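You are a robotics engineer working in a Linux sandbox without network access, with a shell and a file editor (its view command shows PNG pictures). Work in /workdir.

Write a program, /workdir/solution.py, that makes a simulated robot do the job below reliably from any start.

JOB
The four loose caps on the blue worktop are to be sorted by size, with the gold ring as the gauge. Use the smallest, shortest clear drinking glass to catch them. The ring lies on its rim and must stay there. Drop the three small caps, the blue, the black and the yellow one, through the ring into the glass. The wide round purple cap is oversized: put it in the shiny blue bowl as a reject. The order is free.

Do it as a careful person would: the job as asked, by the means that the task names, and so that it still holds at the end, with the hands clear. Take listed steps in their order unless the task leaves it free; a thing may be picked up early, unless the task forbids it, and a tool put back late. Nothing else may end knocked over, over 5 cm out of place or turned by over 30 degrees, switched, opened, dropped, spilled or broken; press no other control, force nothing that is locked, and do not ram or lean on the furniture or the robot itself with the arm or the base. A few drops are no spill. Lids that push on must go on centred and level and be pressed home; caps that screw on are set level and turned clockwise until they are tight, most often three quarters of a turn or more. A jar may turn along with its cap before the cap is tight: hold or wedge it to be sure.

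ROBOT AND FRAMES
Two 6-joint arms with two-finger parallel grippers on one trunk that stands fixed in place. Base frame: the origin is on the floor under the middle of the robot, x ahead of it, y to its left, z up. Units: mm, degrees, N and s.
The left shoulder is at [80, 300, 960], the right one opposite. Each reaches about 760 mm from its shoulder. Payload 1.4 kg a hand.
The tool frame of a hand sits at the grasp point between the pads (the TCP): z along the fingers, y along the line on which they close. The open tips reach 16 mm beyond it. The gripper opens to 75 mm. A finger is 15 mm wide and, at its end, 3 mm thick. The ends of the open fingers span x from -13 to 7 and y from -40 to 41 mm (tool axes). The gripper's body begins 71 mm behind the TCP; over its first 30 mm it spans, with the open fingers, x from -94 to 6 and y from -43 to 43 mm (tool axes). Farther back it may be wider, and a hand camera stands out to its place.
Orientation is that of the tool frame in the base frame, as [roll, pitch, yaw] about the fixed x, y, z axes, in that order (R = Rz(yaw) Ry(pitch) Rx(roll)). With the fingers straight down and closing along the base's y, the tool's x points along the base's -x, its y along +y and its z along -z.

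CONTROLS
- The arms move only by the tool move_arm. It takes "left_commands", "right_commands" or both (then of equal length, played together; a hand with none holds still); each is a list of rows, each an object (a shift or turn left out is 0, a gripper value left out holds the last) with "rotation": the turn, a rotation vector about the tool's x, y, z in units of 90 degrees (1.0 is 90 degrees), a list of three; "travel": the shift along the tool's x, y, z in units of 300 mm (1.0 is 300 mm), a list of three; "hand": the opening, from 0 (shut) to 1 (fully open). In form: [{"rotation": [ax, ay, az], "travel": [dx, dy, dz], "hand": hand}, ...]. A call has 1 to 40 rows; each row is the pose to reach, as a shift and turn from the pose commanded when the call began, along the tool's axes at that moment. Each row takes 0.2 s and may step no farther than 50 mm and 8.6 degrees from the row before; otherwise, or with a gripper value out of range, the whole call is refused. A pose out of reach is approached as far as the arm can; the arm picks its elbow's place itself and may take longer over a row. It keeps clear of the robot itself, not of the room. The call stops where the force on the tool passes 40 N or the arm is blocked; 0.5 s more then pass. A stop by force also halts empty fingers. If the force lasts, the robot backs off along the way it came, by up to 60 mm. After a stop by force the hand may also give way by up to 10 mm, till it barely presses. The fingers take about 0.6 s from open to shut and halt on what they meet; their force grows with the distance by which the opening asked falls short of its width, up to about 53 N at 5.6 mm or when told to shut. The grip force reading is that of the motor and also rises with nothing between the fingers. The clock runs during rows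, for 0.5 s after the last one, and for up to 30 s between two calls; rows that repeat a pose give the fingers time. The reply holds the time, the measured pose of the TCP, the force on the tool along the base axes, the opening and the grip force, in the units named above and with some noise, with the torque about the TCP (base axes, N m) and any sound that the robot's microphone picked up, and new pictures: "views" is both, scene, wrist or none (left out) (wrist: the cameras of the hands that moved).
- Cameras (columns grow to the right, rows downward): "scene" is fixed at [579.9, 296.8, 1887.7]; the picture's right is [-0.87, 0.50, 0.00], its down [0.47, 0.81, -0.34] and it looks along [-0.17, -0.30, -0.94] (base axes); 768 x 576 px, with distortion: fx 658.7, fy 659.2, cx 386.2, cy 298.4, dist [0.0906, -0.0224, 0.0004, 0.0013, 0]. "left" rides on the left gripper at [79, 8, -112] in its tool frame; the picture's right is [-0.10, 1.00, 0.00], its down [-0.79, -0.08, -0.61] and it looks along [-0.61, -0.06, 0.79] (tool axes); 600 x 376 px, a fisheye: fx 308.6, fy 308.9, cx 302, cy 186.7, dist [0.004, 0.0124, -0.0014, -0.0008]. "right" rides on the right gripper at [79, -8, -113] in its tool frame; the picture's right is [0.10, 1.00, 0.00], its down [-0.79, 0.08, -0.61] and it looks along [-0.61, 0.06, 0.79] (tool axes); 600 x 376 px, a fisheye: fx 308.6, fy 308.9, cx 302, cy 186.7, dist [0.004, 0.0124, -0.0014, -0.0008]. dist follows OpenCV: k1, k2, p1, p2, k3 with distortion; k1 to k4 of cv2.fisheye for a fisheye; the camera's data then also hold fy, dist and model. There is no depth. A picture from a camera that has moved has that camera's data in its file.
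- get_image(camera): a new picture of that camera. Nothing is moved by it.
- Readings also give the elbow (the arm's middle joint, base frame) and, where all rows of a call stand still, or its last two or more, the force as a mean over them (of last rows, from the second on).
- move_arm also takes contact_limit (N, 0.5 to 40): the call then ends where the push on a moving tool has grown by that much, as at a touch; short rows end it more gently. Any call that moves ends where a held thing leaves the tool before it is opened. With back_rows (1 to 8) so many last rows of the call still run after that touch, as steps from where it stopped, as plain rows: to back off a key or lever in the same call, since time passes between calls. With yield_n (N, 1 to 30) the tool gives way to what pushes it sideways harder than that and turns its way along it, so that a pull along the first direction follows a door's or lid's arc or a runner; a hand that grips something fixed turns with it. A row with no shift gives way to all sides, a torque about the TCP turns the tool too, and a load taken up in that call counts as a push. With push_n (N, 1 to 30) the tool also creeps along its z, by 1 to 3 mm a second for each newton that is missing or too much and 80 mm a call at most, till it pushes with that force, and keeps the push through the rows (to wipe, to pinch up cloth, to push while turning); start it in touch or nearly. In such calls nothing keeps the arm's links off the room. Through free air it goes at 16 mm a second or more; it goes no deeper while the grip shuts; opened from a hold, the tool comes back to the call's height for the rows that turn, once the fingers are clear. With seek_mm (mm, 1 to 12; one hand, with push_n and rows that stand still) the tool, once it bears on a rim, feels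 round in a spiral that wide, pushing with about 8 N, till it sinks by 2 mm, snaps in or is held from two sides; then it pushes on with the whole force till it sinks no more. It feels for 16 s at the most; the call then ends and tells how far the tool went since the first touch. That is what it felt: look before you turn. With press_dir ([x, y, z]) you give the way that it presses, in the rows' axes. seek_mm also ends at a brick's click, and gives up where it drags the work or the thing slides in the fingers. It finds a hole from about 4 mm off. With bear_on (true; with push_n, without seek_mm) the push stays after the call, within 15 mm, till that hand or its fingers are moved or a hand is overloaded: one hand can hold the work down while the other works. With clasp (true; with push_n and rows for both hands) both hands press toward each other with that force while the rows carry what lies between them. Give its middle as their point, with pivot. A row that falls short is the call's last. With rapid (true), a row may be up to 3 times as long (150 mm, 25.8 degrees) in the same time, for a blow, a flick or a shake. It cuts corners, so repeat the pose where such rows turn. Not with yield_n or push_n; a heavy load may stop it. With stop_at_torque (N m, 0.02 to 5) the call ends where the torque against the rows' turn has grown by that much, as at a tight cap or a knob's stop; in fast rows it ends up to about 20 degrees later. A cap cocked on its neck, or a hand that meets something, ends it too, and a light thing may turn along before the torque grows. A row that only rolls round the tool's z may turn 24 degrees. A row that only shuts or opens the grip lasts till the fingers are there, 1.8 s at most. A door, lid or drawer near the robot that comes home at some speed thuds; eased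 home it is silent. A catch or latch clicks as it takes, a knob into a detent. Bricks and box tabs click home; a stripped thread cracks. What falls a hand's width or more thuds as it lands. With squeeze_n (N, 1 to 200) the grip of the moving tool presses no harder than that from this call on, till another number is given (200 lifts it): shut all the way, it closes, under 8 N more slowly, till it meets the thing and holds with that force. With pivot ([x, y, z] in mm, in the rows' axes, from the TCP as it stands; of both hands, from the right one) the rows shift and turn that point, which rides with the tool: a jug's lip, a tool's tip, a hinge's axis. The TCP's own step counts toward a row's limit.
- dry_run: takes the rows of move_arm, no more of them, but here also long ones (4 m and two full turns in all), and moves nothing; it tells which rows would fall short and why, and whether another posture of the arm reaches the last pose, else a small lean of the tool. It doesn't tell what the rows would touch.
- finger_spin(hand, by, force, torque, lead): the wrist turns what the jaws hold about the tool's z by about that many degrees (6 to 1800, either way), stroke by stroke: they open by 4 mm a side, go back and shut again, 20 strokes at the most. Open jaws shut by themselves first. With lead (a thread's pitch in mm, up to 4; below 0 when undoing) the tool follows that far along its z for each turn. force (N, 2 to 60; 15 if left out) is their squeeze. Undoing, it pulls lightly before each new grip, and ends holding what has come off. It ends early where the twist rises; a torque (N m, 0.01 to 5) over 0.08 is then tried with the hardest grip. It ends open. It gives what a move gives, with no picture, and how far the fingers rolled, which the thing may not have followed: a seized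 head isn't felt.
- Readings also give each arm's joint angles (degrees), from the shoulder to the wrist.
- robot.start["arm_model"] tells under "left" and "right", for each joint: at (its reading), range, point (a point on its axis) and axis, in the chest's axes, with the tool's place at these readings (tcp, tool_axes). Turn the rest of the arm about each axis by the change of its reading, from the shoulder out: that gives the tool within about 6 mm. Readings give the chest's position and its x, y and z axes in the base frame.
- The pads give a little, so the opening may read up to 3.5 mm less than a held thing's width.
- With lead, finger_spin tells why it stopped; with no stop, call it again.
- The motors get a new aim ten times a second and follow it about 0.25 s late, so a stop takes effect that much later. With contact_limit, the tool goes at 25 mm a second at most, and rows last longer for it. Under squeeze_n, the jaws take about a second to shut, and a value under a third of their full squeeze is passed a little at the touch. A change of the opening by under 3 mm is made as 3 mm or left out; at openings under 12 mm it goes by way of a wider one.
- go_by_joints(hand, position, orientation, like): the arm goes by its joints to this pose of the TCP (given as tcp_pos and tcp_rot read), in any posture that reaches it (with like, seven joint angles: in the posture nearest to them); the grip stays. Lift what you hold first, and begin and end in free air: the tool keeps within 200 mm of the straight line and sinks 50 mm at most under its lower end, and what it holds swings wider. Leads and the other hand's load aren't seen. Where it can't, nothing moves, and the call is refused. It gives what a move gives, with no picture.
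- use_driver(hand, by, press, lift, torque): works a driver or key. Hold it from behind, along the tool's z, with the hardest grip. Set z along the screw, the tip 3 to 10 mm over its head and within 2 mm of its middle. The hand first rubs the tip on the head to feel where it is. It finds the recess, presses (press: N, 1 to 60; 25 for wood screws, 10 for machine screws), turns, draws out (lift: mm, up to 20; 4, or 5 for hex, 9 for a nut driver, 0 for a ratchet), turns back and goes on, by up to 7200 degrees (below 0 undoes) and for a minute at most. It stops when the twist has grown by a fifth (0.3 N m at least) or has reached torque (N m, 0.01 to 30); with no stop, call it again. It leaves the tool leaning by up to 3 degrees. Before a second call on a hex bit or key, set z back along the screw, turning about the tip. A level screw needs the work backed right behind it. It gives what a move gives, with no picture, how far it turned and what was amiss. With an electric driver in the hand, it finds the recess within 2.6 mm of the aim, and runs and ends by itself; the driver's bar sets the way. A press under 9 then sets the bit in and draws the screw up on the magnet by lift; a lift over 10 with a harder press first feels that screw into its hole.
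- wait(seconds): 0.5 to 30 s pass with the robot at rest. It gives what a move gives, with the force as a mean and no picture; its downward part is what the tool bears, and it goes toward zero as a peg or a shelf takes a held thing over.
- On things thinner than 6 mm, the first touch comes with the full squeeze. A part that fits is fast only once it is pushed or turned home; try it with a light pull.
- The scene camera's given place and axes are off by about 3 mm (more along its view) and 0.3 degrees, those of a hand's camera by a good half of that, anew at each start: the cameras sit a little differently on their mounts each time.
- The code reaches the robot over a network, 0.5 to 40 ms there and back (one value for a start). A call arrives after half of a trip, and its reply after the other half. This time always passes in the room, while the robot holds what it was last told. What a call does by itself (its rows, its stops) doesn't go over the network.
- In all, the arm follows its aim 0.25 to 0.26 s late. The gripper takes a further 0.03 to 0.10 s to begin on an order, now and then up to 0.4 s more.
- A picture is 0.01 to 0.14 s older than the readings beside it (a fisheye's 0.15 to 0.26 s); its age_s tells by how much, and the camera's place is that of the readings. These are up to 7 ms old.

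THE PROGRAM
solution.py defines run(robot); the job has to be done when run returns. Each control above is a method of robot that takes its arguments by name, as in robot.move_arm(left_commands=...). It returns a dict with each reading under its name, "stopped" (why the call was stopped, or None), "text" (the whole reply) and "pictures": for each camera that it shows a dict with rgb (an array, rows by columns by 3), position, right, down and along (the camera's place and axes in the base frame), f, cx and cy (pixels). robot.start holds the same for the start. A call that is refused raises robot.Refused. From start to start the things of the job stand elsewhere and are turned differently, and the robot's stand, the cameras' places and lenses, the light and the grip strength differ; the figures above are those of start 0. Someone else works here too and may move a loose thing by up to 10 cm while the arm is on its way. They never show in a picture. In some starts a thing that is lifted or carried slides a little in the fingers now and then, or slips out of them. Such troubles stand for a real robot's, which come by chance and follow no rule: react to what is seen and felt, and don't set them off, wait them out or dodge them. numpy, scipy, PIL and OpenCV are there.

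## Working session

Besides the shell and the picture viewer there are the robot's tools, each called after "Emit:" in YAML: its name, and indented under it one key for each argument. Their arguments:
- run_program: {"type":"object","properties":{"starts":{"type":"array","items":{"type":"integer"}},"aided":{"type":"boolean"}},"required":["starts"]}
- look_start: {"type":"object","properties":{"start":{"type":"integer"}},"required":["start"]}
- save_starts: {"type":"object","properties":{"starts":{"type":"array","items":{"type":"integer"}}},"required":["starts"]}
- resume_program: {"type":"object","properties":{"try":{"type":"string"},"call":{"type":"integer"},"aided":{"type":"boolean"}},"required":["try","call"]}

Start 0 reads:
clock: 0.0
left_tcp_pos: [306.9, 299.1, 885.4]
left_tcp_rot: [-179.6, 0.4, 179.8]
left_contact_force: [-0.8, 0.2, 0.4]
left_wrist_torque: [-0.01, -0.02, -0.02]
left_grip_width: 75.0
left_grip_force: 0.0
left_joint angles: [0.0, 7.8, 0.0, 118.1, 53.6, 89.6, -0.3]
left_elbow: [116.1, 300.1, 1222.0]
right_tcp_pos: [306.7, -298.0, 884.6]
right_tcp_rot: [179.6, 0.4, -179.6]
right_contact_force: [-0.5, 0.2, 0.2]
right_wrist_torque: [0.0, 0.01, 0.0]
right_grip_width: 75.0
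right_grip_force: 0.0
right_joint angles: [0.2, 7.9, 0.0, 118.4, 53.4, 89.6, -0.2]
right_elbow: [116.0, -299.9, 1222.0]
chest position: [0.0, -0.1, 959.9]
chest axes: [[1.0, 0.0, 0.0], [0.0, 1.0, 0.0], [0.0, 0.0, 1.0]]
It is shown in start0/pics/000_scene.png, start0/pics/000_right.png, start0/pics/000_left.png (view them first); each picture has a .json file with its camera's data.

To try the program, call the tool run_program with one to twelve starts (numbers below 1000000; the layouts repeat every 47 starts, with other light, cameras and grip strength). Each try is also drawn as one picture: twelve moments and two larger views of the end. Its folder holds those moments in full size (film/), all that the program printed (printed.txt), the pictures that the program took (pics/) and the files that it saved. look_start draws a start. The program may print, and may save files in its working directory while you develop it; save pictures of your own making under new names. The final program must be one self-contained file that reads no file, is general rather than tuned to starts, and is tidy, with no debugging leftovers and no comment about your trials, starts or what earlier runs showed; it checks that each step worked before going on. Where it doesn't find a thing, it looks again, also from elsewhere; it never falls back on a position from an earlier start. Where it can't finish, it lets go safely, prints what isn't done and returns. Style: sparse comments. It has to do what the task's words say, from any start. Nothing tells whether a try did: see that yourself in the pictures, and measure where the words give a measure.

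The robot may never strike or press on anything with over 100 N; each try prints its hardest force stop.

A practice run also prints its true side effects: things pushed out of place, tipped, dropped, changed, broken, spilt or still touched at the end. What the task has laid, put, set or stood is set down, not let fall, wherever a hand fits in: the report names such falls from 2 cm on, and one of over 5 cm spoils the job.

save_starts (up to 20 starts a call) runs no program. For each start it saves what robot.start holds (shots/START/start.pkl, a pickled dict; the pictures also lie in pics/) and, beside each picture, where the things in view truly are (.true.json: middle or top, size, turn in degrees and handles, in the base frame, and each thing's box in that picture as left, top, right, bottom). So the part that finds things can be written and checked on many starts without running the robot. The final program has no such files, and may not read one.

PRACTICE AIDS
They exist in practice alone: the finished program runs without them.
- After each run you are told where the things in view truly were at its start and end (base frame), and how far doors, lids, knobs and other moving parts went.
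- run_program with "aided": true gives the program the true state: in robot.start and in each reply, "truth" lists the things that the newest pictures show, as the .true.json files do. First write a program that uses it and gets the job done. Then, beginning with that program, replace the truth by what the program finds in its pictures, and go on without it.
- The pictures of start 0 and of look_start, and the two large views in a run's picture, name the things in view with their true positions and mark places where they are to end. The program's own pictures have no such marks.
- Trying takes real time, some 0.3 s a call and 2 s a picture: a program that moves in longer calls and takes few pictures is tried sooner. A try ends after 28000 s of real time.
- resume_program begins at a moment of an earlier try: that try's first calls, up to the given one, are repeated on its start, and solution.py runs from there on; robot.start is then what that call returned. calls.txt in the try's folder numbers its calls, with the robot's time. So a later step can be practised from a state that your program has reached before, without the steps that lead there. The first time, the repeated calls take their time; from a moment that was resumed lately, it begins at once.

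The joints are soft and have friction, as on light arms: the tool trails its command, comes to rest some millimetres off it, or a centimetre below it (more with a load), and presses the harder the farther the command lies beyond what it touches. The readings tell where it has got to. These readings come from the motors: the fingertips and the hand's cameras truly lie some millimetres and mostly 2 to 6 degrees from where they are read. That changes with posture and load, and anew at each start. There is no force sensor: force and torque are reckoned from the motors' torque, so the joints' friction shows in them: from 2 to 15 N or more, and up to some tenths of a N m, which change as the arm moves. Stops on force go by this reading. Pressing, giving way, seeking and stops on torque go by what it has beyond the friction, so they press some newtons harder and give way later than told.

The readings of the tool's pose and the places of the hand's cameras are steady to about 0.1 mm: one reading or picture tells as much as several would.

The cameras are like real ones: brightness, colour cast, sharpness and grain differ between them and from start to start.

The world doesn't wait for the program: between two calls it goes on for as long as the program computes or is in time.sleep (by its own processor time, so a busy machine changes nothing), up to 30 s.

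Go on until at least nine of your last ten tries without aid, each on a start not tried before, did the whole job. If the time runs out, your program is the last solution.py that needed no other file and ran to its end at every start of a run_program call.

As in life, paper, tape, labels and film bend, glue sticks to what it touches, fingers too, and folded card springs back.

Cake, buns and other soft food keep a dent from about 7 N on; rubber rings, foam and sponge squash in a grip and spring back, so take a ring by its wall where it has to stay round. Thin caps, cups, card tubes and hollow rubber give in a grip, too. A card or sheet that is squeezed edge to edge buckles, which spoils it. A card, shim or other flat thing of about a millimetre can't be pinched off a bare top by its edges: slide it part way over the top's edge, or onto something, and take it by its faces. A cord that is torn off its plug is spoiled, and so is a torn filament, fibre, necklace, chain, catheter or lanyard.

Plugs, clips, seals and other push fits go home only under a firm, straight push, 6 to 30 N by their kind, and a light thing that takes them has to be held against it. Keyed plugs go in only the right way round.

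```bash
cd /workdir; ls -laR . | head -50; cat start0/pics/*.json; nproc; python3 -c "import cv2, scipy, numpy; print(cv2.__version__, scipy.__version__, numpy.__version__)"; pip list 2>/dev/null
```

```text
.:
total 16
drwxr-xr-x  4 agent agent 4096 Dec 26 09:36 .
drwxr-xr-x 22 root  root  4096 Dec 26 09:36 ..
drwxr-xr-x  2 agent agent 4096 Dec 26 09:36 pics
drwxr-xr-x  3 agent agent 4096 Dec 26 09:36 start0

./pics:
total 8
drwxr-xr-x 2 agent agent 4096 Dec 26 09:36 .
drwxr-xr-x 4 agent agent 4096 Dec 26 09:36 ..

./start0:
total 12
drwxr-xr-x 3 agent agent 4096 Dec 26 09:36 .
drwxr-xr-x 4 agent agent 4096 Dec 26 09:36 ..
drwxr-xr-x 2 agent agent 4096 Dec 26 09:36 pics

./start0/pics:
total 1280
drwxr-xr-x 2 agent agent   4096 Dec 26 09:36 .
drwxr-xr-x 3 agent agent   4096 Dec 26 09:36 ..
-rw-r--r-- 1 agent agent    272 Jan  1  1970 000_left.json
-rw-r--r-- 1 agent agent 283493 Jan  1  1970 000_left.png
-rw-r--r-- 1 agent agent    272 Jan  1  1970 000_right.json
-rw-r--r-- 1 agent agent 262228 Jan  1  1970 000_right.png
-rw-r--r-- 1 agent agent    273 Jan  1  1970 000_scene.json
-rw-r--r-- 1 agent agent 737251 Jan  1  1970 000_scene.png
{"position": [227.4, 308.8, 997.6], "right": [0.1011, 0.9949, -0.006], "down": [0.7822, -0.0758, 0.6184], "along": [0.6148, -0.0672, -0.7859], "f": 308.6, "cx": 302.0, "cy": 186.7, "fy": 308.9, "dist": [0.004, 0.0124, -0.0014, -0.0008], "model": "fisheye", "age_s": 0.218}{"position": [225.9, -306.9, 996.9], "right": [-0.1057, 0.9943, 0.0071], "down": [0.7824, 0.0787, 0.6179], "along": [0.6138, 0.0708, -0.7863], "f": 308.6, "cx": 302.0, "cy": 186.7, "fy": 308.9, "dist": [0.004, 0.0124, -0.0014, -0.0008], "model": "fisheye", "age_s": 0.217}{"position": [579.9, 296.8, 1887.7], "right": [-0.866, 0.5001, 0.0], "down": [0.4697, 0.8133, -0.3433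], "along": [-0.1717, -0.2973, -0.9392], "f": 658.7, "cx": 386.2, "cy": 298.4, "fy": 659.2, "dist": [0.0906, -0.0224, 0.0004, 0.0013, 0], "model": "radial", "age_s": 0.033}2
4.12.0 1.16.1 2.3.5
```

View /workdir/start0/pics/000_scene.png

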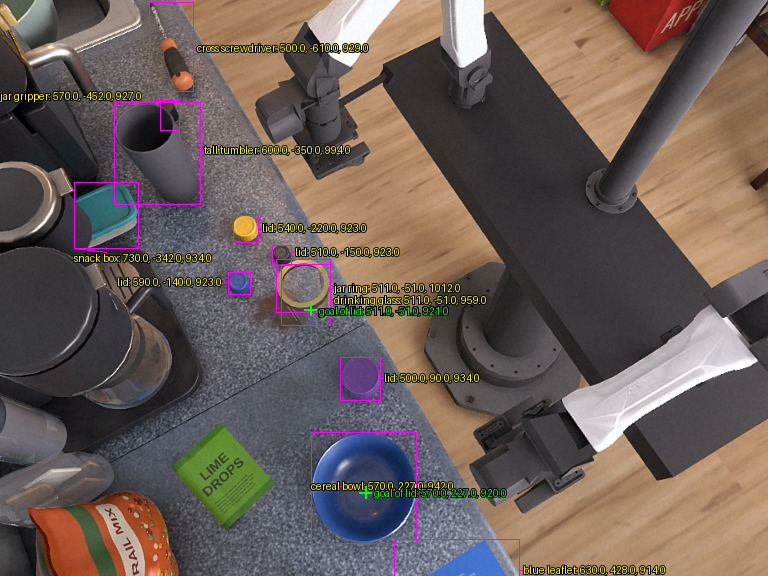

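View /workdir/start0/pics/000_right.png

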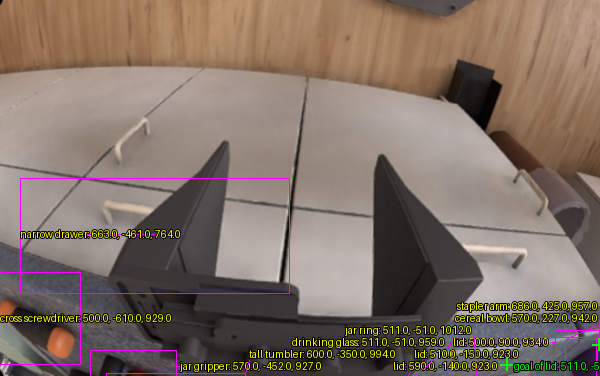

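View /workdir/start0/pics/000_left.png

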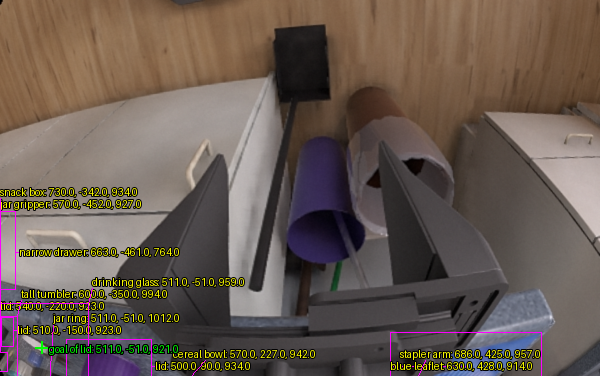

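Emit:
save_starts:
  starts: [0,1,2,3,4,5,6,7,8,9,10,11,12,13,14,15,16,17,18,19]

```text
shots/0: start.pkl, pics/000_scene.true.json, pics/000_right.true.json, pics/000_left.true.json
shots/1: start.pkl, pics/000_scene.true.json, pics/000_right.true.json, pics/000_left.true.json
shots/2: start.pkl, pics/000_scene.true.json, pics/000_right.true.json, pics/000_left.true.json
shots/3: start.pkl, pics/000_scene.true.json, pics/000_right.true.json, pics/000_left.true.json
shots/4: start.pkl, pics/000_scene.true.json, pics/000_right.true.json, pics/000_left.true.json
shots/5: start.pkl, pics/000_scene.true.json, pics/000_right.true.json, pics/000_left.true.json
shots/6: start.pkl, pics/000_scene.true.json, pics/000_right.true.json, pics/000_left.true.json
shots/7: start.pkl, pics/000_scene.true.json, pics/000_right.true.json, pics/000_left.true.json
shots/8: start.pkl, pics/000_scene.true.json, pics/000_right.true.json, pics/000_left.true.json
shots/9: start.pkl, pics/000_scene.true.json, pics/000_right.true.json, pics/000_left.true.json
shots/10: start.pkl, pics/000_scene.true.json, pics/000_right.true.json, pics/000_left.true.json
shots/11: start.pkl, pics/000_scene.true.json, pics/000_right.true.json, pics/000_left.true.json
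shots/12: start.pkl, pics/000_scene.true.json, pics/000_right.true.json, pics/000_left.true.json
shots/13: start.pkl, pics/000_scene.true.json, pics/000_right.true.json, pics/000_left.true.json
shots/14: start.pkl, pics/000_scene.true.json, pics/000_right.true.json, pics/000_left.true.json
shots/15: start.pkl, pics/000_scene.true.json, pics/000_right.true.json, pics/000_left.true.json
shots/16: start.pkl, pics/000_scene.true.json, pics/000_right.true.json, pics/000_left.true.json
shots/17: start.pkl, pics/000_scene.true.json, pics/000_right.true.json, pics/000_left.true.json
shots/18: start.pkl, pics/000_scene.true.json, pics/000_right.true.json, pics/000_left.true.json
shots/19: start.pkl, pics/000_scene.true.json, pics/000_right.true.json, pics/000_left.true.json
```

Emit:
look_start:
  start: 1

```text
clock: 0.0
left_tcp_pos: [397.8, 299.3, 886.3]
left_tcp_rot: [179.6, 0.2, 179.3]
left_contact_force: [-0.5, -0.1, 0.1]
left_wrist_torque: [-0.01, -0.01, 0.01]
left_grip_width: 74.9
left_grip_force: 0.1
left_joint angles: [0.4, 26.6, 0.0, 93.1, 60.1, 90.4, -0.3]
left_elbow: [198.0, 299.2, 1196.0]
right_tcp_pos: [397.4, -303.1, 884.5]
right_tcp_rot: [-179.6, 0.1, 180.0]
right_contact_force: [-0.2, -0.3, -0.6]
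right_wrist_torque: [-0.03, -0.01, 0.0]
right_grip_width: 74.9
right_grip_force: 0.1
right_joint angles: [-0.3, 26.8, 0.0, 93.3, 59.8, 90.4, -0.3]
right_elbow: [198.9, -301.0, 1196.0]
chest position: [0.0, -0.0, 960.1]
chest axes: [[1.0, 0.0, 0.0], [0.0, 1.0, 0.0], [0.0, 0.0, 1.0]]
pictures: runs/002_start1/pics/000_scene.png, runs/002_start1/pics/000_right.png, runs/002_start1/pics/000_left.png
```

```bash
cd /workdir; ls shots/0 shots/0/pics; cat shots/0/pics/000_scene.true.json; python3 -c "
import pickle
d=pickle.load(open('shots/0/start.pkl','rb'))
for k,v in d.items():
    if k=='pictures':
        for c,p in v.items(): print(c,{kk:(vv if kk!='rgb' else vv.shape) for kk,vv in p.items()})
    else: print(k,v)
"
```

```text
shots/0:
pics
start.pkl

shots/0/pics:
000_left.json
000_left.png
000_left.true.json
000_right.json
000_right.png
000_right.true.json
000_scene.json
000_scene.png
000_scene.true.json
{"time_s": 0.0, "things": [{"name": "lid", "centre": [590.0, -140.0, 923.0], "size": [32.0, 32.0, 18.0], "yaw": -180.0, "tilt": 0, "foot_top_z": [914.0, 932.0], "box": [228, 272, 250, 294]}, {"name": "glass", "top": [511.0, -51.0, 921.0], "size": [41.0, 41.0], "yaw": 161.0}, {"name": "lid", "centre": [510.0, -150.0, 923.0], "size": [28.0, 28.0, 18.0], "yaw": -180.0, "tilt": 0, "foot_top_z": [914.0, 932.0], "box": [272, 245, 291, 265]}, {"name": "lid", "centre": [540.0, -220.0, 923.0], "size": [39.0, 39.0, 18.0], "yaw": -180.0, "tilt": 0, "foot_top_z": [914.0, 932.0], "box": [233, 215, 258, 242]}, {"name": "lid", "centre": [500.0, 90.0, 934.0], "size": [58.0, 58.0, 40.0], "yaw": -180.0, "tilt": 0, "foot_top_z": [914.0, 954.0], "box": [340, 357, 380, 400]}, {"name": "breakfast bowl", "top": [570.0, 227.0, 920.0], "size": [60.0, 60.0], "yaw": 9.0}, {"name": "jar ring",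 "centre": [511.0, -51.0, 1012.0], "size": [74.0, 74.0, 16.0], "yaw": 161.0, "tilt": 0, "foot_top_z": [1004.0, 1020.0], "box": [276, 259, 330, 312]}, {"name": "cereal bowl", "centre": [570.0, 227.0, 942.0], "size": [140.0, 133.0, 56.0], "yaw": 9.0, "tilt": 0, "foot_top_z": [914.0, 970.0], "box": [311, 432, 416, 543]}, {"name": "jar gripper", "centre": [570.0, -452.0, 927.0], "size": [80.0, 51.0, 33.0], "yaw": -120.0, "tilt": 1, "foot_top_z": [909.0, 944.0], "box": [160, 100, 179, 130]}, {"name": "tall tumbler", "centre": [600.0, -350.0, 994.0], "size": [84.0, 80.0, 160.0], "yaw": -180.0, "tilt": 0, "foot_top_z": [914.0, 1074.0], "box": [114, 102, 200, 204]}, {"name": "drinking glass", "centre": [511.0, -51.0, 959.0], "size": [72.0, 68.0, 90.0], "yaw": 161.0, "tilt": 0, "foot_top_z": [914.0, 1004.0], "box": [281, 264, 330, 325]}, {"name": "blue leaflet", "centre": [630.0, 428.0, 914.0], "corners": [[460.0, 366.0, 914.0], [800.0, 366.0, 914.0], [800.0, 491.0, 914.0], [460.0, 490.0, 914.0]], "top_z": 915.0, "own_corners": [[800.0, 491.0, 914.0], [460.0, 490.0, 914.0], [460.0, 366.0, 914.0], [800.0, 366.0, 914.0]], "lies_open": 1.0, "box": [394, 539, 519, 599]}, {"name": "cross screwdriver", "centre": [500.0, -610.0, 929.0], "size": [204.0, 34.0, 31.0], "yaw": -96.0, "tilt": 0, "foot_top_z": [914.0, 945.0], "handles": [[506.0, -554.0, 929.0]], "box": [149, 2, 193, 91]}, {"name": "stapler arm", "centre": [686.0, 425.0, 957.0], "handles": [[645.0, 425.0, 970.0]], "moves": "turns", "axis": [0.0, -1.0, 0.0], "pivot": [758.0, 425.0, 950.0], "now": -0.0, "shut_open": [0.0, 6.0]}, {"name": "narrow drawer", "centre": [663.0, -461.0, 764.0], "handles": [[445.0, -460.0, 783.0]], "moves": "slides", "axis": [-1.0, 0.0, 0.0], "now": 0.0, "shut_open": [0.0, 354.0]}, {"name": "snack box",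 "centre": [730.0, -342.0, 934.0], "size": [120.0, 76.0, 40.0], "yaw": 180.0, "tilt": 0, "foot_top_z": [914.0, 955.0], "box": [74, 182, 138, 248]}]}stopped None
text clock: 0.0
left_tcp_pos: [306.9, 299.1, 885.4]
left_tcp_rot: [-179.6, 0.4, 179.8]
left_contact_force: [-0.8, 0.2, 0.4]
left_wrist_torque: [-0.01, -0.02, -0.02]
left_grip_width: 75.0
left_grip_force: 0.0
left_joint angles: [0.0, 7.8, 0.0, 118.1, 53.6, 89.6, -0.3]
left_elbow: [116.1, 300.1, 1222.0]
right_tcp_pos: [306.7, -298.0, 884.6]
right_tcp_rot: [179.6, 0.4, -179.6]
right_contact_force: [-0.5, 0.2, 0.2]
right_wrist_torque: [0.0, 0.01, 0.0]
right_grip_width: 75.0
right_grip_force: 0.0
right_joint angles: [0.2, 7.9, 0.0, 118.4, 53.4, 89.6, -0.2]
right_elbow: [116.0, -299.9, 1222.0]
chest position: [0.0, -0.1, 959.9]
chest axes: [[1.0, 0.0, 0.0], [0.0, 1.0, 0.0], [0.0, 0.0, 1.0]]
clock 0.0
left_tcp_pos [306.9, 299.1, 885.4]
left_tcp_rot [-179.6, 0.4, 179.8]
left_contact_force [-0.8, 0.2, 0.4]
left_wrist_torque [-0.01, -0.02, -0.02]
left_grip_width 75.0
left_grip_force 0.0
left_joint angles [0.0, 7.8, 0.0, 118.1, 53.6, 89.6, -0.3]
left_elbow [116.1, 300.1, 1222.0]
right_tcp_pos [306.7, -298.0, 884.6]
right_tcp_rot [179.6, 0.4, -179.6]
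right_contact_force [-0.5, 0.2, 0.2]
right_wrist_torque [0.0, 0.01, 0.0]
right_grip_width 75.0
right_grip_force 0.0
right_joint angles [0.2, 7.9, 0.0, 118.4, 53.4, 89.6, -0.2]
right_elbow [116.0, -299.9, 1222.0]
chest position [0.0, -0.1, 959.9]
chest axes [[1.0, 0.0, 0.0], [0.0, 1.0, 0.0], [0.0, 0.0, 1.0]]
scene {'position': array([ 579.9,  296.8, 1887.7]), 'right': array([-0.866 ,  0.5001,  0.    ]), 'down': array([ 0.4697,  0.8133, -0.3433]), 'along': array([-0.1717, -0.2973, -0.9392]), 'f': 658.7, 'cx': 386.2, 'cy': 298.4, 'fy': 659.2, 'dist': array([ 0.0906, -0.0224,  0.0004,  0.0013,  0.    ]), 'model': 'radial', 'age_s': 0.033, 'rgb': (576, 768, 3)}
right {'position': array([ 225.9, -306.9,  996.9]), 'right': array([-0.1057,  0.9943,  0.0071]), 'down': array([0.7824, 0.0787, 0.6179]), 'along': array([ 0.6138,  0.0708, -0.7863]), 'f': 308.6, 'cx': 302.0, 'cy': 186.7, 'fy': 308.9, 'dist': array([ 0.004 ,  0.0124, -0.0014, -0.0008]), 'model': 'fisheye', 'age_s': 0.217, 'rgb': (376, 600, 3)}
left {'position': array([227.4, 308.8, 997.6]), 'right': array([ 0.1011,  0.9949, -0.006 ]), 'down': array([ 0.7822, -0.0758,  0.6184]), 'along': array([ 0.6148, -0.0672, -0.7859]), 'f': 308.6, 'cx': 302.0, 'cy': 186.7, 'fy': 308.9, 'dist': array([ 0.004 ,  0.0124, -0.0014, -0.0008]), 'model': 'fisheye', 'age_s': 0.218, 'rgb': (376, 600, 3)}
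arm_model {'left': {'at': [-0.02, 7.82, 0.0, 118.14, 53.64, 89.6, -0.26], 'range': [[-148.0, 173.0], [-88.0, 118.0], [0.0, 0.0], [2.0, 175.0], [-88.0, 88.0], [2.0, 178.0], [-118.0, 118.0]], 'point': [[60.0, 300.0, -40.9], [80.0, 300.0, 0.0], [80.0, 300.0, 0.0], [115.9, 300.0, 261.5], [349.5, 300.1, 166.2], [389.5, 300.1, 92.5], [350.2, 299.8, 56.9]], 'axis': [[0.0, 0.0, -1.0], [-0.0003, 1.0, 0.0], [0.0, 0.0, 0.0], [-0.0003, 1.0, 0.0], [-0.0003, 1.0, 0.0], [1.0, 0.0003, 0.007], [-0.007, 0.007, 1.0]], 'slides': [False, False, False, False, False, False, False], 'tcp': [307.1, 299.1, -74.4], 'tool_axes': [[-1.0, 0.0042, -0.007], [0.0043, 1.0, -0.007], [0.007, -0.007, -1.0]]}, 'right': {'at': [0.19, 7.86, 0.0, 118.35, 53.44, 89.59, -0.25], 'range': [[-148.0, 173.0], [-88.0, 118.0], [0.0, 0.0], [2.0, 175.0], [-88.0, 88.0], [2.0, 178.0], [-118.0, 118.0]], 'point': [[60.0, -300.0, -40.9], [80.0, -299.9, 0.0], [80.0, -299.9, 0.0], [116.1, -299.8, 261.5], [349.2, -299.0, 165.2], [389.2, -298.9, 91.4], [349.9, -298.8, 55.9]], 'axis': [[0.0, 0.0, 1.0], [-0.0033, 1.0, 0.0], [0.0, 0.0, 0.0], [-0.0033, 1.0, 0.0], [-0.0033, 1.0, 0.0], [-1.0, -0.0033, -0.0061], [0.0061, 0.0072, -1.0]], 'slides': [False, False, False, False, False, False, False], 'tcp': [306.7, -298.2, -75.4], 'tool_axes': [[-1.0, -0.0076, -0.0061], [-0.0077, 0.9999, 0.0071], [0.0061, 0.0072, -1.0]]}}
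```

View /workdir/runs/002_start1/pics/000_scene.png

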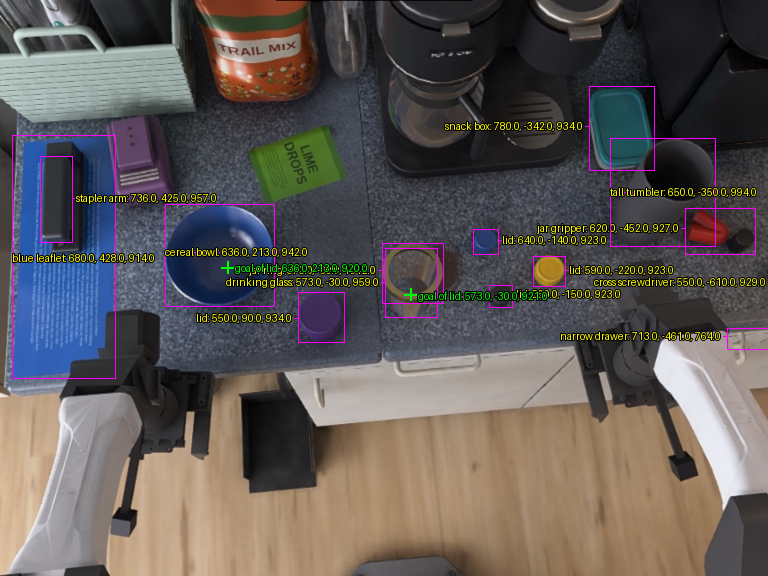

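```bash
cd /workdir; cat > tab.py <<'E'
import json,pickle,sys,glob
import numpy as np
np.set_printoptions(precision=2,suppress=True)
for s in sorted(int(x.split('/')[-1]) for x in glob.glob('shots/*')):
    d=pickle.load(open(f'shots/{s}/start.pkl','rb'))
    t=json.load(open(f'shots/{s}/pics/000_scene.true.json'))['things']
    p=d['pictures']['scene']
    print(s,'cam',p['position'],p['along'],p['f'],p['rgb'].shape,'L',d['left_tcp_pos'],'R',d['right_tcp_pos'],d['chest position'])
    for x in t:
        if x['name'] in('lid','jar ring','cereal bowl','drinking glass','tall tumbler'):
            print('     ',x['name'],x['centre'],x['size'],x['yaw'],x['foot_top_z'])
    print('     others',[ (x['name'],x.get('centre',x.get('top'))) for x in t if x['name'] not in('lid','jar ring','cereal bowl','drinking glass','tall tumbler','glass','breakfast bowl')])
E
python3 tab.py | cut -c1-400
```

```text
0 cam [ 579.9  296.8 1887.7] [-0.17 -0.3  -0.94] 658.7 (576, 768, 3) L [306.9, 299.1, 885.4] R [306.7, -298.0, 884.6] [0.0, -0.1, 959.9]
      lid [590.0, -140.0, 923.0] [32.0, 32.0, 18.0] -180.0 [914.0, 932.0]
      lid [510.0, -150.0, 923.0] [28.0, 28.0, 18.0] -180.0 [914.0, 932.0]
      lid [540.0, -220.0, 923.0] [39.0, 39.0, 18.0] -180.0 [914.0, 932.0]
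      lid [500.0, 90.0, 934.0] [58.0, 58.0, 40.0] -180.0 [914.0, 954.0]
      jar ring [511.0, -51.0, 1012.0] [74.0, 74.0, 16.0] 161.0 [1004.0, 1020.0]
      cereal bowl [570.0, 227.0, 942.0] [140.0, 133.0, 56.0] 9.0 [914.0, 970.0]
      tall tumbler [600.0, -350.0, 994.0] [84.0, 80.0, 160.0] -180.0 [914.0, 1074.0]
      drinking glass [511.0, -51.0, 959.0] [72.0, 68.0, 90.0] 161.0 [914.0, 1004.0]
     others [('jar gripper', [570.0, -452.0, 927.0]), ('blue leaflet', [630.0, 428.0, 914.0]), ('cross screwdriver', [500.0, -610.0, 929.0]), ('stapler arm', [686.0, 425.0, 957.0]), ('narrow drawer', [663.0, -461.0, 764.0]), ('snack box', [730.0, -342.0, 934.0])]
1 cam [ 262.7   32.5 1915.8] [ 0.3  -0.03 -0.95] 777.3 (576, 768, 3) L [397.8, 299.3, 886.3] R [397.4, -303.1, 884.5] [0.0, -0.0, 960.1]
      lid [640.0, -140.0, 923.0] [32.0, 32.0, 18.0] -180.0 [914.0, 932.0]
      lid [560.0, -150.0, 923.0] [28.0, 28.0, 18.0] -180.0 [914.0, 932.0]
      lid [590.0, -220.0, 923.0] [39.0, 39.0, 18.0] -180.0 [914.0, 932.0]
      lid [550.0, 90.0, 934.0] [58.0, 58.0, 40.0] -180.0 [914.0, 954.0]
      jar ring [573.0, -30.0, 1012.0] [74.0, 74.0, 16.0] -32.0 [1004.0, 1020.0]
      cereal bowl [636.0, 213.0, 942.0] [140.0, 133.0, 56.0] 95.0 [914.0, 970.0]
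      tall tumbler [650.0, -350.0, 994.0] [84.0, 80.0, 160.0] -180.0 [914.0, 1074.0]
      drinking glass [573.0, -30.0, 959.0] [72.0, 68.0, 90.0] -32.0 [914.0, 1004.0]
     others [('jar gripper', [620.0, -452.0, 927.0]), ('blue leaflet', [680.0, 428.0, 914.0]), ('cross screwdriver', [550.0, -610.0, 929.0]), ('stapler arm', [736.0, 425.0, 957.0]), ('narrow drawer', [713.0, -461.0, 764.0]), ('snack box', [780.0, -342.0, 934.0])]
2 cam [ 715.7   26.3 1943.2] [-0.22 -0.02 -0.97] 777.3 (576, 768, 3) L [398.0, 296.9, 885.1] R [397.1, -302.6, 884.2] [-0.0, 0.1, 960.0]
      lid [690.0, -140.0, 923.0] [32.0, 32.0, 18.0] -180.0 [914.0, 932.0]
      lid [610.0, -150.0, 923.0] [28.0, 28.0, 18.0] -180.0 [914.0, 932.0]
      lid [640.0, -220.0, 923.0] [39.0, 39.0, 18.0] -180.0 [914.0, 932.0]
      lid [600.0, 90.0, 934.0] [58.0, 58.0, 40.0] -180.0 [914.0, 954.0]
      jar ring [627.0, -14.0, 1012.0] [74.0, 74.0, 16.0] 61.0 [1004.0, 1020.0]
      cereal bowl [684.0, 232.0, 942.0] [140.0, 133.0, 56.0] 109.0 [914.0, 970.0]
      tall tumbler [700.0, -350.0, 994.0] [84.0, 80.0, 160.0] -180.0 [914.0, 1074.0]
      drinking glass [627.0, -14.0, 959.0] [72.0, 68.0, 90.0] 61.0 [914.0, 1004.0]
     others [('jar gripper', [670.0, -452.0, 927.0]), ('blue leaflet', [730.0, 428.0, 914.0]), ('cross screwdriver', [600.0, -610.0, 929.0]), ('stapler arm', [786.0, 425.0, 957.0]), ('narrow drawer', [763.0, -461.0, 764.0]), ('snack box', [830.0, -342.0, 934.0])]
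3 cam [ 238.2  134.1 1896.5] [ 0.28 -0.2  -0.94] 688.7 (576, 768, 3) L [398.0, 303.2, 886.9] R [399.4, -299.9, 885.5] [0.1, -0.1, 960.1]
      lid [640.0, -190.0, 923.0] [32.0, 32.0, 18.0] -180.0 [914.0, 932.0]
      lid [560.0, -200.0, 923.0] [28.0, 28.0, 18.0] -180.0 [914.0, 932.0]
      lid [590.0, -270.0, 923.0] [39.0, 39.0, 18.0] -180.0 [914.0, 932.0]
      lid [550.0, 40.0, 934.0] [58.0, 58.0, 40.0] -180.0 [914.0, 954.0]
      jar ring [541.0, -80.0, 1012.0] [74.0, 74.0, 16.0] -30.0 [1004.0, 1021.0]
      drinking glass [541.0, -80.0, 959.0] [72.0, 68.0, 90.0] -30.0 [914.0, 1005.0]
      tall tumbler [650.0, -400.0, 994.0] [84.0, 80.0, 160.0] -180.0 [914.0, 1074.0]
      cereal bowl [688.0, 72.0, 942.0] [140.0, 133.0, 56.0] 167.0 [914.0, 970.0]
     others [('blue leaflet', [680.0, 378.0, 914.0]), ('jar gripper', [620.0, -502.0, 927.0]), ('stapler arm', [736.0, 375.0, 957.0]), ('stapler', [750.0, 375.0, 935.0]), ('wide drawer', [711.0, -119.0, 761.0]), ('cross screwdriver', [550.0, -660.0, 929.0])]
4 cam [ 350.2  186.  1917. ] [ 0.23 -0.27 -0.93] 777.3 (576, 768, 3) L [397.6, 298.0, 884.9] R [393.4, -302.5, 884.5] [0.0, 0.2, 959.9]
      lid [640.0, -140.0, 923.0] [32.0, 32.0, 18.0] -180.0 [914.0, 932.0]
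      lid [560.0, -150.0, 923.0] [28.0, 28.0, 18.0] -180.0 [914.0, 932.0]
      lid [590.0, -220.0, 923.0] [39.0, 39.0, 18.0] -180.0 [914.0, 932.0]
      lid [550.0, 90.0, 934.0] [58.0, 58.0, 40.0] -180.0 [914.0, 954.0]
      jar ring [540.0, 1.0, 1012.0] [74.0, 74.0, 16.0] 170.0 [1004.0, 1021.0]
      tall tumbler [650.0, -350.0, 994.0] [84.0, 80.0, 160.0] -180.0 [914.0, 1074.0]
      drinking glass [540.0, 1.0, 959.0] [72.0, 68.0, 90.0] 170.0 [914.0, 1005.0]
      cereal bowl [714.0, 108.0, 942.0] [140.0, 133.0, 56.0] 74.0 [914.0, 970.0]
     others [('jar gripper', [620.0, -452.0, 927.0]), ('blue leaflet', [680.0, 428.0, 914.0]), ('cross screwdriver', [550.0, -610.0, 929.0]), ('stapler arm', [736.0, 425.0, 957.0]), ('narrow drawer', [713.0, -461.0, 764.0]), ('snack box', [780.0, -342.0, 934.0])]
5 cam [ 265.3    3.2 1915.9] [ 0.29  0.02 -0.96] 777.3 (576, 768, 3) L [397.7, 300.1, 885.6] R [397.7, -299.3, 884.7] [0.0, -0.0, 959.9]
      lid [640.0, -140.0, 923.0] [32.0, 32.0, 18.0] -180.0 [914.0, 932.0]
      lid [560.0, -150.0, 923.0] [28.0, 28.0, 18.0] -180.0 [914.0, 932.0]
      lid [590.0, -220.0, 923.0] [39.0, 39.0, 18.0] -180.0 [914.0, 932.0]
      lid [550.0, 90.0, 934.0] [58.0, 58.0, 40.0] -180.0 [914.0, 954.0]
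      jar ring [566.0, -13.0, 1012.0] [74.0, 74.0, 16.0] 144.0 [1004.0, 1020.0]
      cereal bowl [618.0, 221.0, 942.0] [140.0, 133.0, 56.0] 164.0 [914.0, 970.0]
      tall tumbler [650.0, -350.0, 994.0] [84.0, 80.0, 160.0] -180.0 [914.0, 1074.0]
      drinking glass [566.0, -13.0, 959.0] [72.0, 68.0, 90.0] 144.0 [914.0, 1004.0]
     others [('jar gripper', [620.0, -452.0, 927.0]), ('blue leaflet', [680.0, 428.0, 914.0]), ('cross screwdriver', [550.0, -610.0, 929.0]), ('stapler arm', [736.0, 425.0, 957.0]), ('narrow drawer', [713.0, -461.0, 764.0]), ('snack box', [780.0, -342.0, 934.0])]
6 cam [ 343.7  174.3 1943.6] [ 0.18 -0.25 -0.95] 777.3 (576, 768, 3) L [308.5, 302.0, 886.2] R [306.7, -300.0, 884.8] [-0.2, -0.1, 959.9]
      lid [590.0, -190.0, 923.0] [32.0, 32.0, 18.0] -180.0 [914.0, 932.0]
      lid [510.0, -200.0, 923.0] [28.0, 28.0, 18.0] -180.0 [914.0, 932.0]
      lid [540.0, -270.0, 923.0] [39.0, 39.0, 18.0] -180.0 [914.0, 932.0]
      lid [500.0, 40.0, 934.0] [58.0, 58.0, 40.0] -180.0 [914.0, 954.0]
      jar ring [518.0, -78.0, 1012.0] [74.0, 74.0, 16.0] -5.0 [1004.0, 1020.0]
      drinking glass [518.0, -78.0, 959.0] [72.0, 68.0, 90.0] -5.0 [914.0, 1004.0]
      tall tumbler [600.0, -400.0, 994.0] [84.0, 80.0, 160.0] -180.0 [914.0, 1074.0]
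      cereal bowl [646.0, 135.0, 942.0] [140.0, 133.0, 56.0] 83.0 [914.0, 970.0]
     others [('blue leaflet', [630.0, 378.0, 914.0]), ('jar gripper', [570.0, -502.0, 927.0]), ('stapler arm', [686.0, 375.0, 957.0]), ('cross screwdriver', [500.0, -660.0, 929.0]), ('wide drawer', [661.0, -119.0, 761.0]), ('stapler', [700.0, 375.0, 935.0])]
7 cam [ 202.8  109.8 1899.1] [ 0.36 -0.09 -0.93] 777.3 (576, 768, 3) L [397.1, 301.0, 885.6] R [398.3, -301.3, 884.2] [-0.0, 0.1, 959.9]
      lid [640.0, -140.0, 923.0] [32.0, 32.0, 18.0] -180.0 [914.0, 932.0]
      lid [560.0, -150.0, 923.0] [28.0, 28.0, 18.0] -180.0 [914.0, 932.0]
      lid [590.0, -220.0, 923.0] [39.0, 39.0, 18.0] -180.0 [914.0, 932.0]
      lid [550.0, 90.0, 934.0] [58.0, 58.0, 40.0] -180.0 [914.0, 954.0]
      jar ring [524.0, -26.0, 1012.0] [74.0, 74.0, 16.0] 129.0 [1004.0, 1021.0]
      cereal bowl [587.0, 268.0, 942.0] [140.0, 133.0, 56.0] -173.0 [914.0, 970.0]
      tall tumbler [650.0, -350.0, 994.0] [84.0, 80.0, 160.0] -180.0 [914.0, 1074.0]
      drinking glass [524.0, -26.0, 959.0] [72.0, 68.0, 90.0] 129.0 [914.0, 1005.0]
     others [('jar gripper', [620.0, -452.0, 927.0]), ('blue leaflet', [680.0, 428.0, 914.0]), ('cross screwdriver', [550.0, -610.0, 929.0]), ('stapler arm', [736.0, 425.0, 957.0]), ('narrow drawer', [713.0, -461.0, 764.0]), ('snack box', [780.0, -342.0, 934.0])]
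8 cam [ 500.6   66.6 1951.2] [-0.1  -0.09 -0.99] 775.7 (576, 768, 3) L [305.9, 299.9, 884.8] R [306.2, -300.3, 884.4] [-0.2, -0.0, 959.9]
      lid [590.0, -190.0, 923.0] [32.0, 32.0, 18.0] -180.0 [914.0, 932.0]
      lid [510.0, -200.0, 923.0] [28.0, 28.0, 18.0] -180.0 [914.0, 932.0]
      lid [540.0, -270.0, 923.0] [39.0, 39.0, 18.0] -180.0 [914.0, 932.0]
      lid [500.0, 40.0, 934.0] [58.0, 58.0, 40.0] -180.0 [914.0, 954.0]
      jar ring [509.0, -123.0, 1012.0] [74.0, 74.0, 16.0] -177.0 [1004.0, 1020.0]
      cereal bowl [528.0, 179.0, 942.0] [140.0, 133.0, 56.0] 79.0 [914.0, 970.0]
      drinking glass [509.0, -123.0, 959.0] [72.0, 68.0, 90.0] -177.0 [914.0, 1004.0]
      tall tumbler [600.0, -400.0, 994.0] [84.0, 80.0, 160.0] -180.0 [914.0, 1074.0]
     others [('jar gripper', [570.0, -502.0, 927.0]), ('blue leaflet', [630.0, 378.0, 914.0]), ('stapler arm', [686.0, 375.0, 957.0]), ('cross screwdriver', [500.0, -660.0, 929.0]), ('wide drawer', [661.0, -119.0, 761.0]), ('stapler', [700.0, 375.0, 935.0])]
9 cam [ 614.8  117.8 1937.1] [-0.18 -0.14 -0.97] 733.3 (576, 768, 3) L [398.8, 300.2, 885.8] R [396.5, -298.4, 884.3] [-0.1, -0.1, 960.1]
      lid [640.0, -190.0, 923.0] [32.0, 32.0, 18.0] -180.0 [914.0, 932.0]
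      lid [560.0, -200.0, 923.0] [28.0, 28.0, 18.0] -180.0 [914.0, 932.0]
      lid [590.0, -270.0, 923.0] [39.0, 39.0, 18.0] -180.0 [914.0, 932.0]
      lid [550.0, 40.0, 934.0] [58.0, 58.0, 40.0] -180.0 [914.0, 954.0]
      jar ring [660.0, 46.0, 1012.0] [74.0, 74.0, 16.0] 41.0 [1004.0, 1020.0]
      cereal bowl [577.0, 211.0, 942.0] [140.0, 133.0, 56.0] -178.0 [914.0, 970.0]
      tall tumbler [650.0, -400.0, 994.0] [84.0, 80.0, 160.0] -180.0 [914.0, 1074.0]
      drinking glass [660.0, 46.0, 959.0] [72.0, 68.0, 90.0] 41.0 [914.0, 1004.0]
     others [('blue leaflet', [680.0, 378.0, 914.0]), ('jar gripper', [620.0, -502.0, 927.0]), ('stapler arm', [736.0, 375.0, 957.0]), ('stapler', [750.0, 375.0, 935.0]), ('wide drawer', [711.0, -119.0, 761.0]), ('cross screwdriver', [550.0, -660.0, 929.0])]
10 cam [ 238.7  242.4 1904.6] [ 0.31 -0.28 -0.91] 777.3 (576, 768, 3) L [305.5, 302.5, 884.8] R [306.0, -301.6, 884.3] [-0.1, -0.1, 959.8]
      lid [590.0, -90.0, 923.0] [32.0, 32.0, 18.0] -180.0 [914.0, 932.0]
      lid [510.0, -100.0, 923.0] [28.0, 28.0, 18.0] -180.0 [914.0, 932.0]
      lid [540.0, -170.0, 923.0] [39.0, 39.0, 18.0] -180.0 [914.0, 932.0]
      lid [500.0, 140.0, 934.0] [58.0, 58.0, 40.0] -180.0 [914.0, 954.0]
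      jar ring [532.0, 28.0, 1012.0] [74.0, 74.0, 16.0] -121.0 [1004.0, 1020.0]
      tall tumbler [600.0, -300.0, 994.0] [84.0, 80.0, 160.0] -180.0 [914.0, 1074.0]
      drinking glass [532.0, 28.0, 959.0] [72.0, 68.0, 90.0] -121.0 [914.0, 1004.0]
      cereal bowl [648.0, 196.0, 942.0] [140.0, 133.0, 56.0] 155.0 [914.0, 970.0]
     others [('jar gripper', [570.0, -402.0, 927.0]), ('cross screwdriver', [500.0, -560.0, 929.0]), ('blue leaflet', [630.0, 478.0, 914.0]), ('narrow drawer', [663.0, -411.0, 764.0]), ('stapler arm', [686.0, 475.0, 957.0]), ('snack box', [730.0, -292.0, 934.0])]
11 cam [ 307.   153.7 1914.9] [ 0.25 -0.14 -0.96] 777.3 (576, 768, 3) L [398.0, 299.5, 885.0] R [396.7, -303.3, 884.3] [0.0, 0.1, 960.0]
      lid [640.0, -140.0, 923.0] [32.0, 32.0, 18.0] -180.0 [914.0, 932.0]
      lid [560.0, -150.0, 923.0] [28.0, 28.0, 18.0] -180.0 [914.0, 932.0]
      lid [590.0, -220.0, 923.0] [39.0, 39.0, 18.0] -180.0 [914.0, 932.0]
      lid [550.0, 90.0, 934.0] [58.0, 58.0, 40.0] -180.0 [914.0, 954.0]
      jar ring [612.0, -56.0, 1012.0] [74.0, 74.0, 16.0] -56.0 [1004.0, 1020.0]
      cereal bowl [644.0, 256.0, 942.0] [140.0, 133.0, 56.0] -179.0 [914.0, 970.0]
      tall tumbler [650.0, -350.0, 994.0] [84.0, 80.0, 160.0] -180.0 [914.0, 1074.0]
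      drinking glass [612.0, -56.0, 959.0] [72.0, 68.0, 90.0] -56.0 [914.0, 1004.0]
     others [('jar gripper', [620.0, -452.0, 927.0]), ('blue leaflet', [680.0, 428.0, 914.0]), ('cross screwdriver', [550.0, -610.0, 929.0]), ('stapler arm', [736.0, 425.0, 957.0]), ('narrow drawer', [713.0, -461.0, 764.0]), ('snack box', [780.0, -342.0, 934.0])]
12 cam [ 544.5 -234.9 1921.2] [-0.15  0.3  -0.94] 646.3 (576, 768, 3) L [305.9, 300.6, 885.4] R [306.9, -299.0, 884.8] [-0.1, -0.0, 960.0]
      lid [590.0, -140.0, 923.0] [32.0, 32.0, 18.0] -180.0 [914.0, 932.0]
      lid [510.0, -150.0, 923.0] [28.0, 28.0, 18.0] -180.0 [914.0, 932.0]
      lid [540.0, -220.0, 923.0] [39.0, 39.0, 18.0] -180.0 [914.0, 932.0]
      lid [500.0, 90.0, 934.0] [58.0, 58.0, 40.0] -180.0 [914.0, 954.0]
      jar ring [589.0, 68.0, 1012.0] [74.0, 74.0, 16.0] -76.0 [1004.0, 1020.0]
      cereal bowl [553.0, 245.0, 942.0] [140.0, 133.0, 56.0] 68.0 [914.0, 970.0]
      tall tumbler [600.0, -350.0, 994.0] [84.0, 80.0, 160.0] -180.0 [914.0, 1074.0]
      drinking glass [589.0, 68.0, 959.0] [72.0, 68.0, 90.0] -76.0 [914.0, 1004.0]
     others [('jar gripper', [570.0, -452.0, 927.0]), ('blue leaflet', [630.0, 428.0, 914.0]), ('cross screwdriver', [500.0, -610.0, 929.0]), ('stapler arm', [686.0, 425.0, 957.0]), ('narrow drawer', [663.0, -461.0, 764.0]), ('snack box', [730.0, -342.0, 934.0])]
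13 cam [ 332.   196.6 1907.1] [ 0.26 -0.29 -0.92] 777.3 (576, 768, 3) L [399.2, 297.7, 885.6] R [395.0, -300.8, 885.2] [-0.2, 0.0, 960.2]
      lid [640.0, -140.0, 923.0] [32.0, 32.0, 18.0] -180.0 [914.0, 932.0]
      lid [560.0, -150.0, 923.0] [28.0, 28.0, 18.0] -180.0 [914.0, 932.0]
      lid [590.0, -220.0, 923.0] [39.0, 39.0, 18.0] -180.0 [914.0, 932.0]
      lid [550.0, 90.0, 934.0] [58.0, 58.0, 40.0] -180.0 [914.0, 954.0]
      jar ring [524.0, -25.0, 1012.0] [74.0, 74.0, 16.0] -148.0 [1004.0, 1021.0]
      tall tumbler [650.0, -350.0, 994.0] [84.0, 80.0, 160.0] -180.0 [914.0, 1074.0]
      drinking glass [524.0, -25.0, 959.0] [72.0, 68.0, 90.0] -148.0 [914.0, 1005.0]
      cereal bowl [698.0, 120.0, 942.0] [140.0, 133.0, 56.0] 88.0 [914.0, 970.0]
     others [('jar gripper', [620.0, -452.0, 927.0]), ('blue leaflet', [680.0, 428.0, 914.0]), ('cross screwdriver', [550.0, -610.0, 929.0]), ('stapler arm', [736.0, 425.0, 957.0]), ('narrow drawer', [713.0, -461.0, 764.0]), ('snack box', [780.0, -342.0, 934.0])]
14 cam [ 709.1  224.1 1903.2] [-0.21 -0.26 -0.94] 697.3 (576, 768, 3) L [397.9, 299.4, 884.5] R [396.3, -302.9, 884.5] [-0.1, -0.2, 960.0]
      lid [640.0, -140.0, 923.0] [32.0, 32.0, 18.0] -180.0 [914.0, 932.0]
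      lid [560.0, -150.0, 923.0] [28.0, 28.0, 18.0] -180.0 [914.0, 932.0]
      lid [590.0, -220.0, 923.0] [39.0, 39.0, 18.0] -180.0 [914.0, 932.0]
      lid [550.0, 90.0, 934.0] [58.0, 58.0, 40.0] -180.0 [914.0, 954.0]
      jar ring [596.0, -59.0, 1012.0] [74.0, 74.0, 16.0] 49.0 [1004.0, 1020.0]
      tall tumbler [650.0, -350.0, 994.0] [84.0, 80.0, 160.0] -180.0 [914.0, 1074.0]
      drinking glass [596.0, -59.0, 959.0] [72.0, 68.0, 90.0] 49.0 [914.0, 1004.0]
      cereal bowl [700.0, 139.0, 942.0] [140.0, 133.0, 56.0] -177.0 [914.0, 970.0]
     others [('jar gripper', [620.0, -452.0, 927.0]), ('blue leaflet', [680.0, 428.0, 914.0]), ('cross screwdriver', [550.0, -610.0, 929.0]), ('stapler arm', [736.0, 425.0, 957.0]), ('narrow drawer', [713.0, -461.0, 764.0]), ('snack box', [780.0, -342.0, 934.0])]
15 cam [ 444.4  161.3 1954.2] [ 0.05 -0.26 -0.96] 777.3 (576, 768, 3) L [306.1, 298.9, 885.3] R [306.5, -301.3, 884.7] [-0.0, 0.0, 960.1]
      lid [590.0, -190.0, 923.0] [32.0, 32.0, 18.0] -180.0 [914.0, 932.0]
      lid [510.0, -200.0, 923.0] [28.0, 28.0, 18.0] -180.0 [914.0, 932.0]
      lid [540.0, -270.0, 923.0] [39.0, 39.0, 18.0] -180.0 [914.0, 932.0]
      lid [500.0, 40.0, 934.0] [58.0, 58.0, 40.0] -180.0 [914.0, 954.0]
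      jar ring [529.0, -72.0, 1012.0] [74.0, 74.0, 16.0] -156.0 [1004.0, 1020.0]
      tall tumbler [600.0, -400.0, 994.0] [84.0, 80.0, 160.0] -180.0 [914.0, 1074.0]
      drinking glass [529.0, -72.0, 959.0] [72.0, 68.0, 90.0] -156.0 [914.0, 1004.0]
      cereal bowl [651.0, 110.0, 942.0] [140.0, 133.0, 56.0] -179.0 [914.0, 970.0]
     others [('jar gripper', [570.0, -502.0, 927.0]), ('blue leaflet', [630.0, 378.0, 914.0]), ('stapler arm', [686.0, 375.0, 957.0]), ('cross screwdriver', [500.0, -660.0, 929.0]), ('wide drawer', [661.0, -119.0, 761.0]), ('stapler', [700.0, 375.0, 935.0])]
16 cam [ 339.2   35.8 1931.5] [ 0.17 -0.05 -0.98] 768.0 (576, 768, 3) L [398.0, 300.1, 884.5] R [397.3, -300.4, 884.3] [0.1, 0.0, 960.0]
      lid [640.0, -190.0, 923.0] [32.0, 32.0, 18.0] -180.0 [914.0, 932.0]
      lid [560.0, -200.0, 923.0] [28.0, 28.0, 18.0] -180.0 [914.0, 932.0]
      lid [590.0, -270.0, 923.0] [39.0, 39.0, 18.0] -180.0 [914.0, 932.0]
      lid [550.0, 40.0, 934.0] [58.0, 58.0, 40.0] -180.0 [914.0, 954.0]
      jar ring [522.0, -72.0, 1012.0] [74.0, 74.0, 16.0] 163.0 [1004.0, 1021.0]
      cereal bowl [569.0, 199.0, 942.0] [140.0, 133.0, 56.0] 65.0 [914.0, 970.0]
      drinking glass [522.0, -72.0, 959.0] [72.0, 68.0, 90.0] 163.0 [914.0, 1005.0]
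      tall tumbler [650.0, -400.0, 994.0] [84.0, 80.0, 160.0] -180.0 [914.0, 1074.0]
     others [('blue leaflet', [680.0, 378.0, 914.0]), ('jar gripper', [620.0, -502.0, 927.0]), ('stapler arm', [736.0, 375.0, 957.0]), ('stapler', [750.0, 375.0, 935.0]), ('cross screwdriver', [550.0, -660.0, 929.0]), ('wide drawer', [711.0, -119.0, 761.0])]
17 cam [ 438.5  -45.4 1957.9] [ 0.12  0.11 -0.99] 629.0 (576, 768, 3) L [397.8, 300.7, 884.9] R [397.9, -300.3, 883.9] [-0.1, 0.1, 960.1]
      lid [690.0, -140.0, 923.0] [32.0, 32.0, 18.0] -180.0 [914.0, 932.0]
      lid [610.0, -150.0, 923.0] [28.0, 28.0, 18.0] -180.0 [914.0, 932.0]
      lid [640.0, -220.0, 923.0] [39.0, 39.0, 18.0] -180.0 [914.0, 932.0]
      lid [600.0, 90.0, 934.0] [58.0, 58.0, 40.0] -180.0 [914.0, 954.0]
      jar ring [571.0, -20.0, 1012.0] [74.0, 74.0, 16.0] 172.0 [1004.0, 1021.0]
      cereal bowl [655.0, 264.0, 942.0] [140.0, 133.0, 56.0] 125.0 [914.0, 970.0]
      tall tumbler [700.0, -350.0, 994.0] [84.0, 80.0, 160.0] -180.0 [914.0, 1074.0]
      drinking glass [570.0, -20.0, 959.0] [72.0, 68.0, 90.0] 172.0 [914.0, 1005.0]
     others [('jar gripper', [670.0, -452.0, 927.0]), ('blue leaflet', [730.0, 428.0, 914.0]), ('cross screwdriver', [600.0, -610.0, 929.0]), ('stapler arm', [786.0, 425.0, 957.0]), ('narrow drawer', [763.0, -461.0, 764.0]), ('snack box', [830.0, -342.0, 934.0])]
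18 cam [ 365.6 -139.9 1929.1] [ 0.12  0.15 -0.98] 677.6 (576, 768, 3) L [398.4, 303.0, 885.3] R [396.0, -302.5, 884.1] [-0.1, -0.0, 960.1]
      lid [640.0, -190.0, 923.0] [32.0, 32.0, 18.0] -180.0 [914.0, 932.0]
      lid [560.0, -200.0, 923.0] [28.0, 28.0, 18.0] -180.0 [914.0, 932.0]
      lid [590.0, -270.0, 923.0] [39.0, 39.0, 18.0] -180.0 [914.0, 932.0]
      lid [550.0, 40.0, 934.0] [58.0, 58.0, 40.0] -180.0 [914.0, 954.0]
      jar ring [645.0, 16.0, 1012.0] [74.0, 74.0, 16.0] -80.0 [1004.0, 1020.0]
      cereal bowl [554.0, 170.0, 942.0] [140.0, 133.0, 56.0] -175.0 [914.0, 970.0]
      tall tumbler [650.0, -400.0, 994.0] [84.0, 80.0, 160.0] -180.0 [914.0, 1074.0]
      drinking glass [645.0, 16.0, 959.0] [72.0, 68.0, 90.0] -80.0 [914.0, 1004.0]
     others [('blue leaflet', [680.0, 378.0, 914.0]), ('jar gripper', [620.0, -502.0, 927.0]), ('stapler arm', [736.0, 375.0, 957.0]), ('stapler', [750.0, 375.0, 935.0]), ('cross screwdriver', [550.0, -660.0, 929.0]), ('wide drawer', [711.0, -119.0, 761.0])]
19 cam [ 489.8  -75.5 1955. ] [ 0.06  0.08 -0.99] 652.3 (576, 768, 3) L [394.0, 299.9, 889.5] R [393.8, -301.4, 884.2] [0.0, 0.1, 960.0]
      lid [640.0, -140.0, 923.0] [32.0, 32.0, 18.0] -180.0 [914.0, 932.0]
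      lid [560.0, -150.0, 923.0] [28.0, 28.0, 18.0] -180.0 [914.0, 932.0]
      lid [590.0, -220.0, 923.0] [39.0, 39.0, 18.0] -180.0 [914.0, 932.0]
      lid [550.0, 90.0, 934.0] [58.0, 58.0, 40.0] -180.0 [914.0, 954.0]
      jar ring [637.0, -58.0, 1012.0] [74.0, 74.0, 16.0] -146.0 [1004.0, 1020.0]
      tall tumbler [650.0, -350.0, 994.0] [84.0, 80.0, 160.0] -180.0 [914.0, 1074.0]
      drinking glass [637.0, -58.0, 959.0] [72.0, 68.0, 90.0] -146.0 [914.0, 1004.0]
      cereal bowl [706.0, 143.0, 942.0] [140.0, 133.0, 56.0] -31.0 [914.0, 970.0]
     others [('jar gripper', [620.0, -452.0, 927.0]), ('blue leaflet', [680.0, 428.0, 914.0]), ('cross screwdriver', [550.0, -610.0, 929.0]), ('stapler arm', [736.0, 425.0, 957.0]), ('narrow drawer', [713.0, -461.0, 764.0]), ('snack box', [780.0, -342.0, 934.0])]
```

```bash
cd /workdir; cat > mont.py <<'E'
import sys,pickle,cv2,numpy as np
ss=[int(a) for a in sys.argv[2:]]
ims=[]
for s in ss:
    d=pickle.load(open(f'shots/{s}/start.pkl','rb'))
    im=np.ascontiguousarray(d['pictures']['scene']['rgb'][:,:,::-1])
    cv2.putText(im,str(s),(10,30),0,1,(0,255,255),2)
    ims.append(im)
while len(ims)%2: ims.append(np.zeros_like(ims[0]))
cv2.imwrite(sys.argv[1],np.vstack([np.hstack(ims[i:i+2]) for i in range(0,len(ims),2)]))
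E
mkdir -p v; python3 mont.py v/m0.png 0 1 2 3; python3 mont.py v/m1.png 4 5 6 7; python3 mont.py v/m2.png 8 9 10 11
```

```text
(no output)
```

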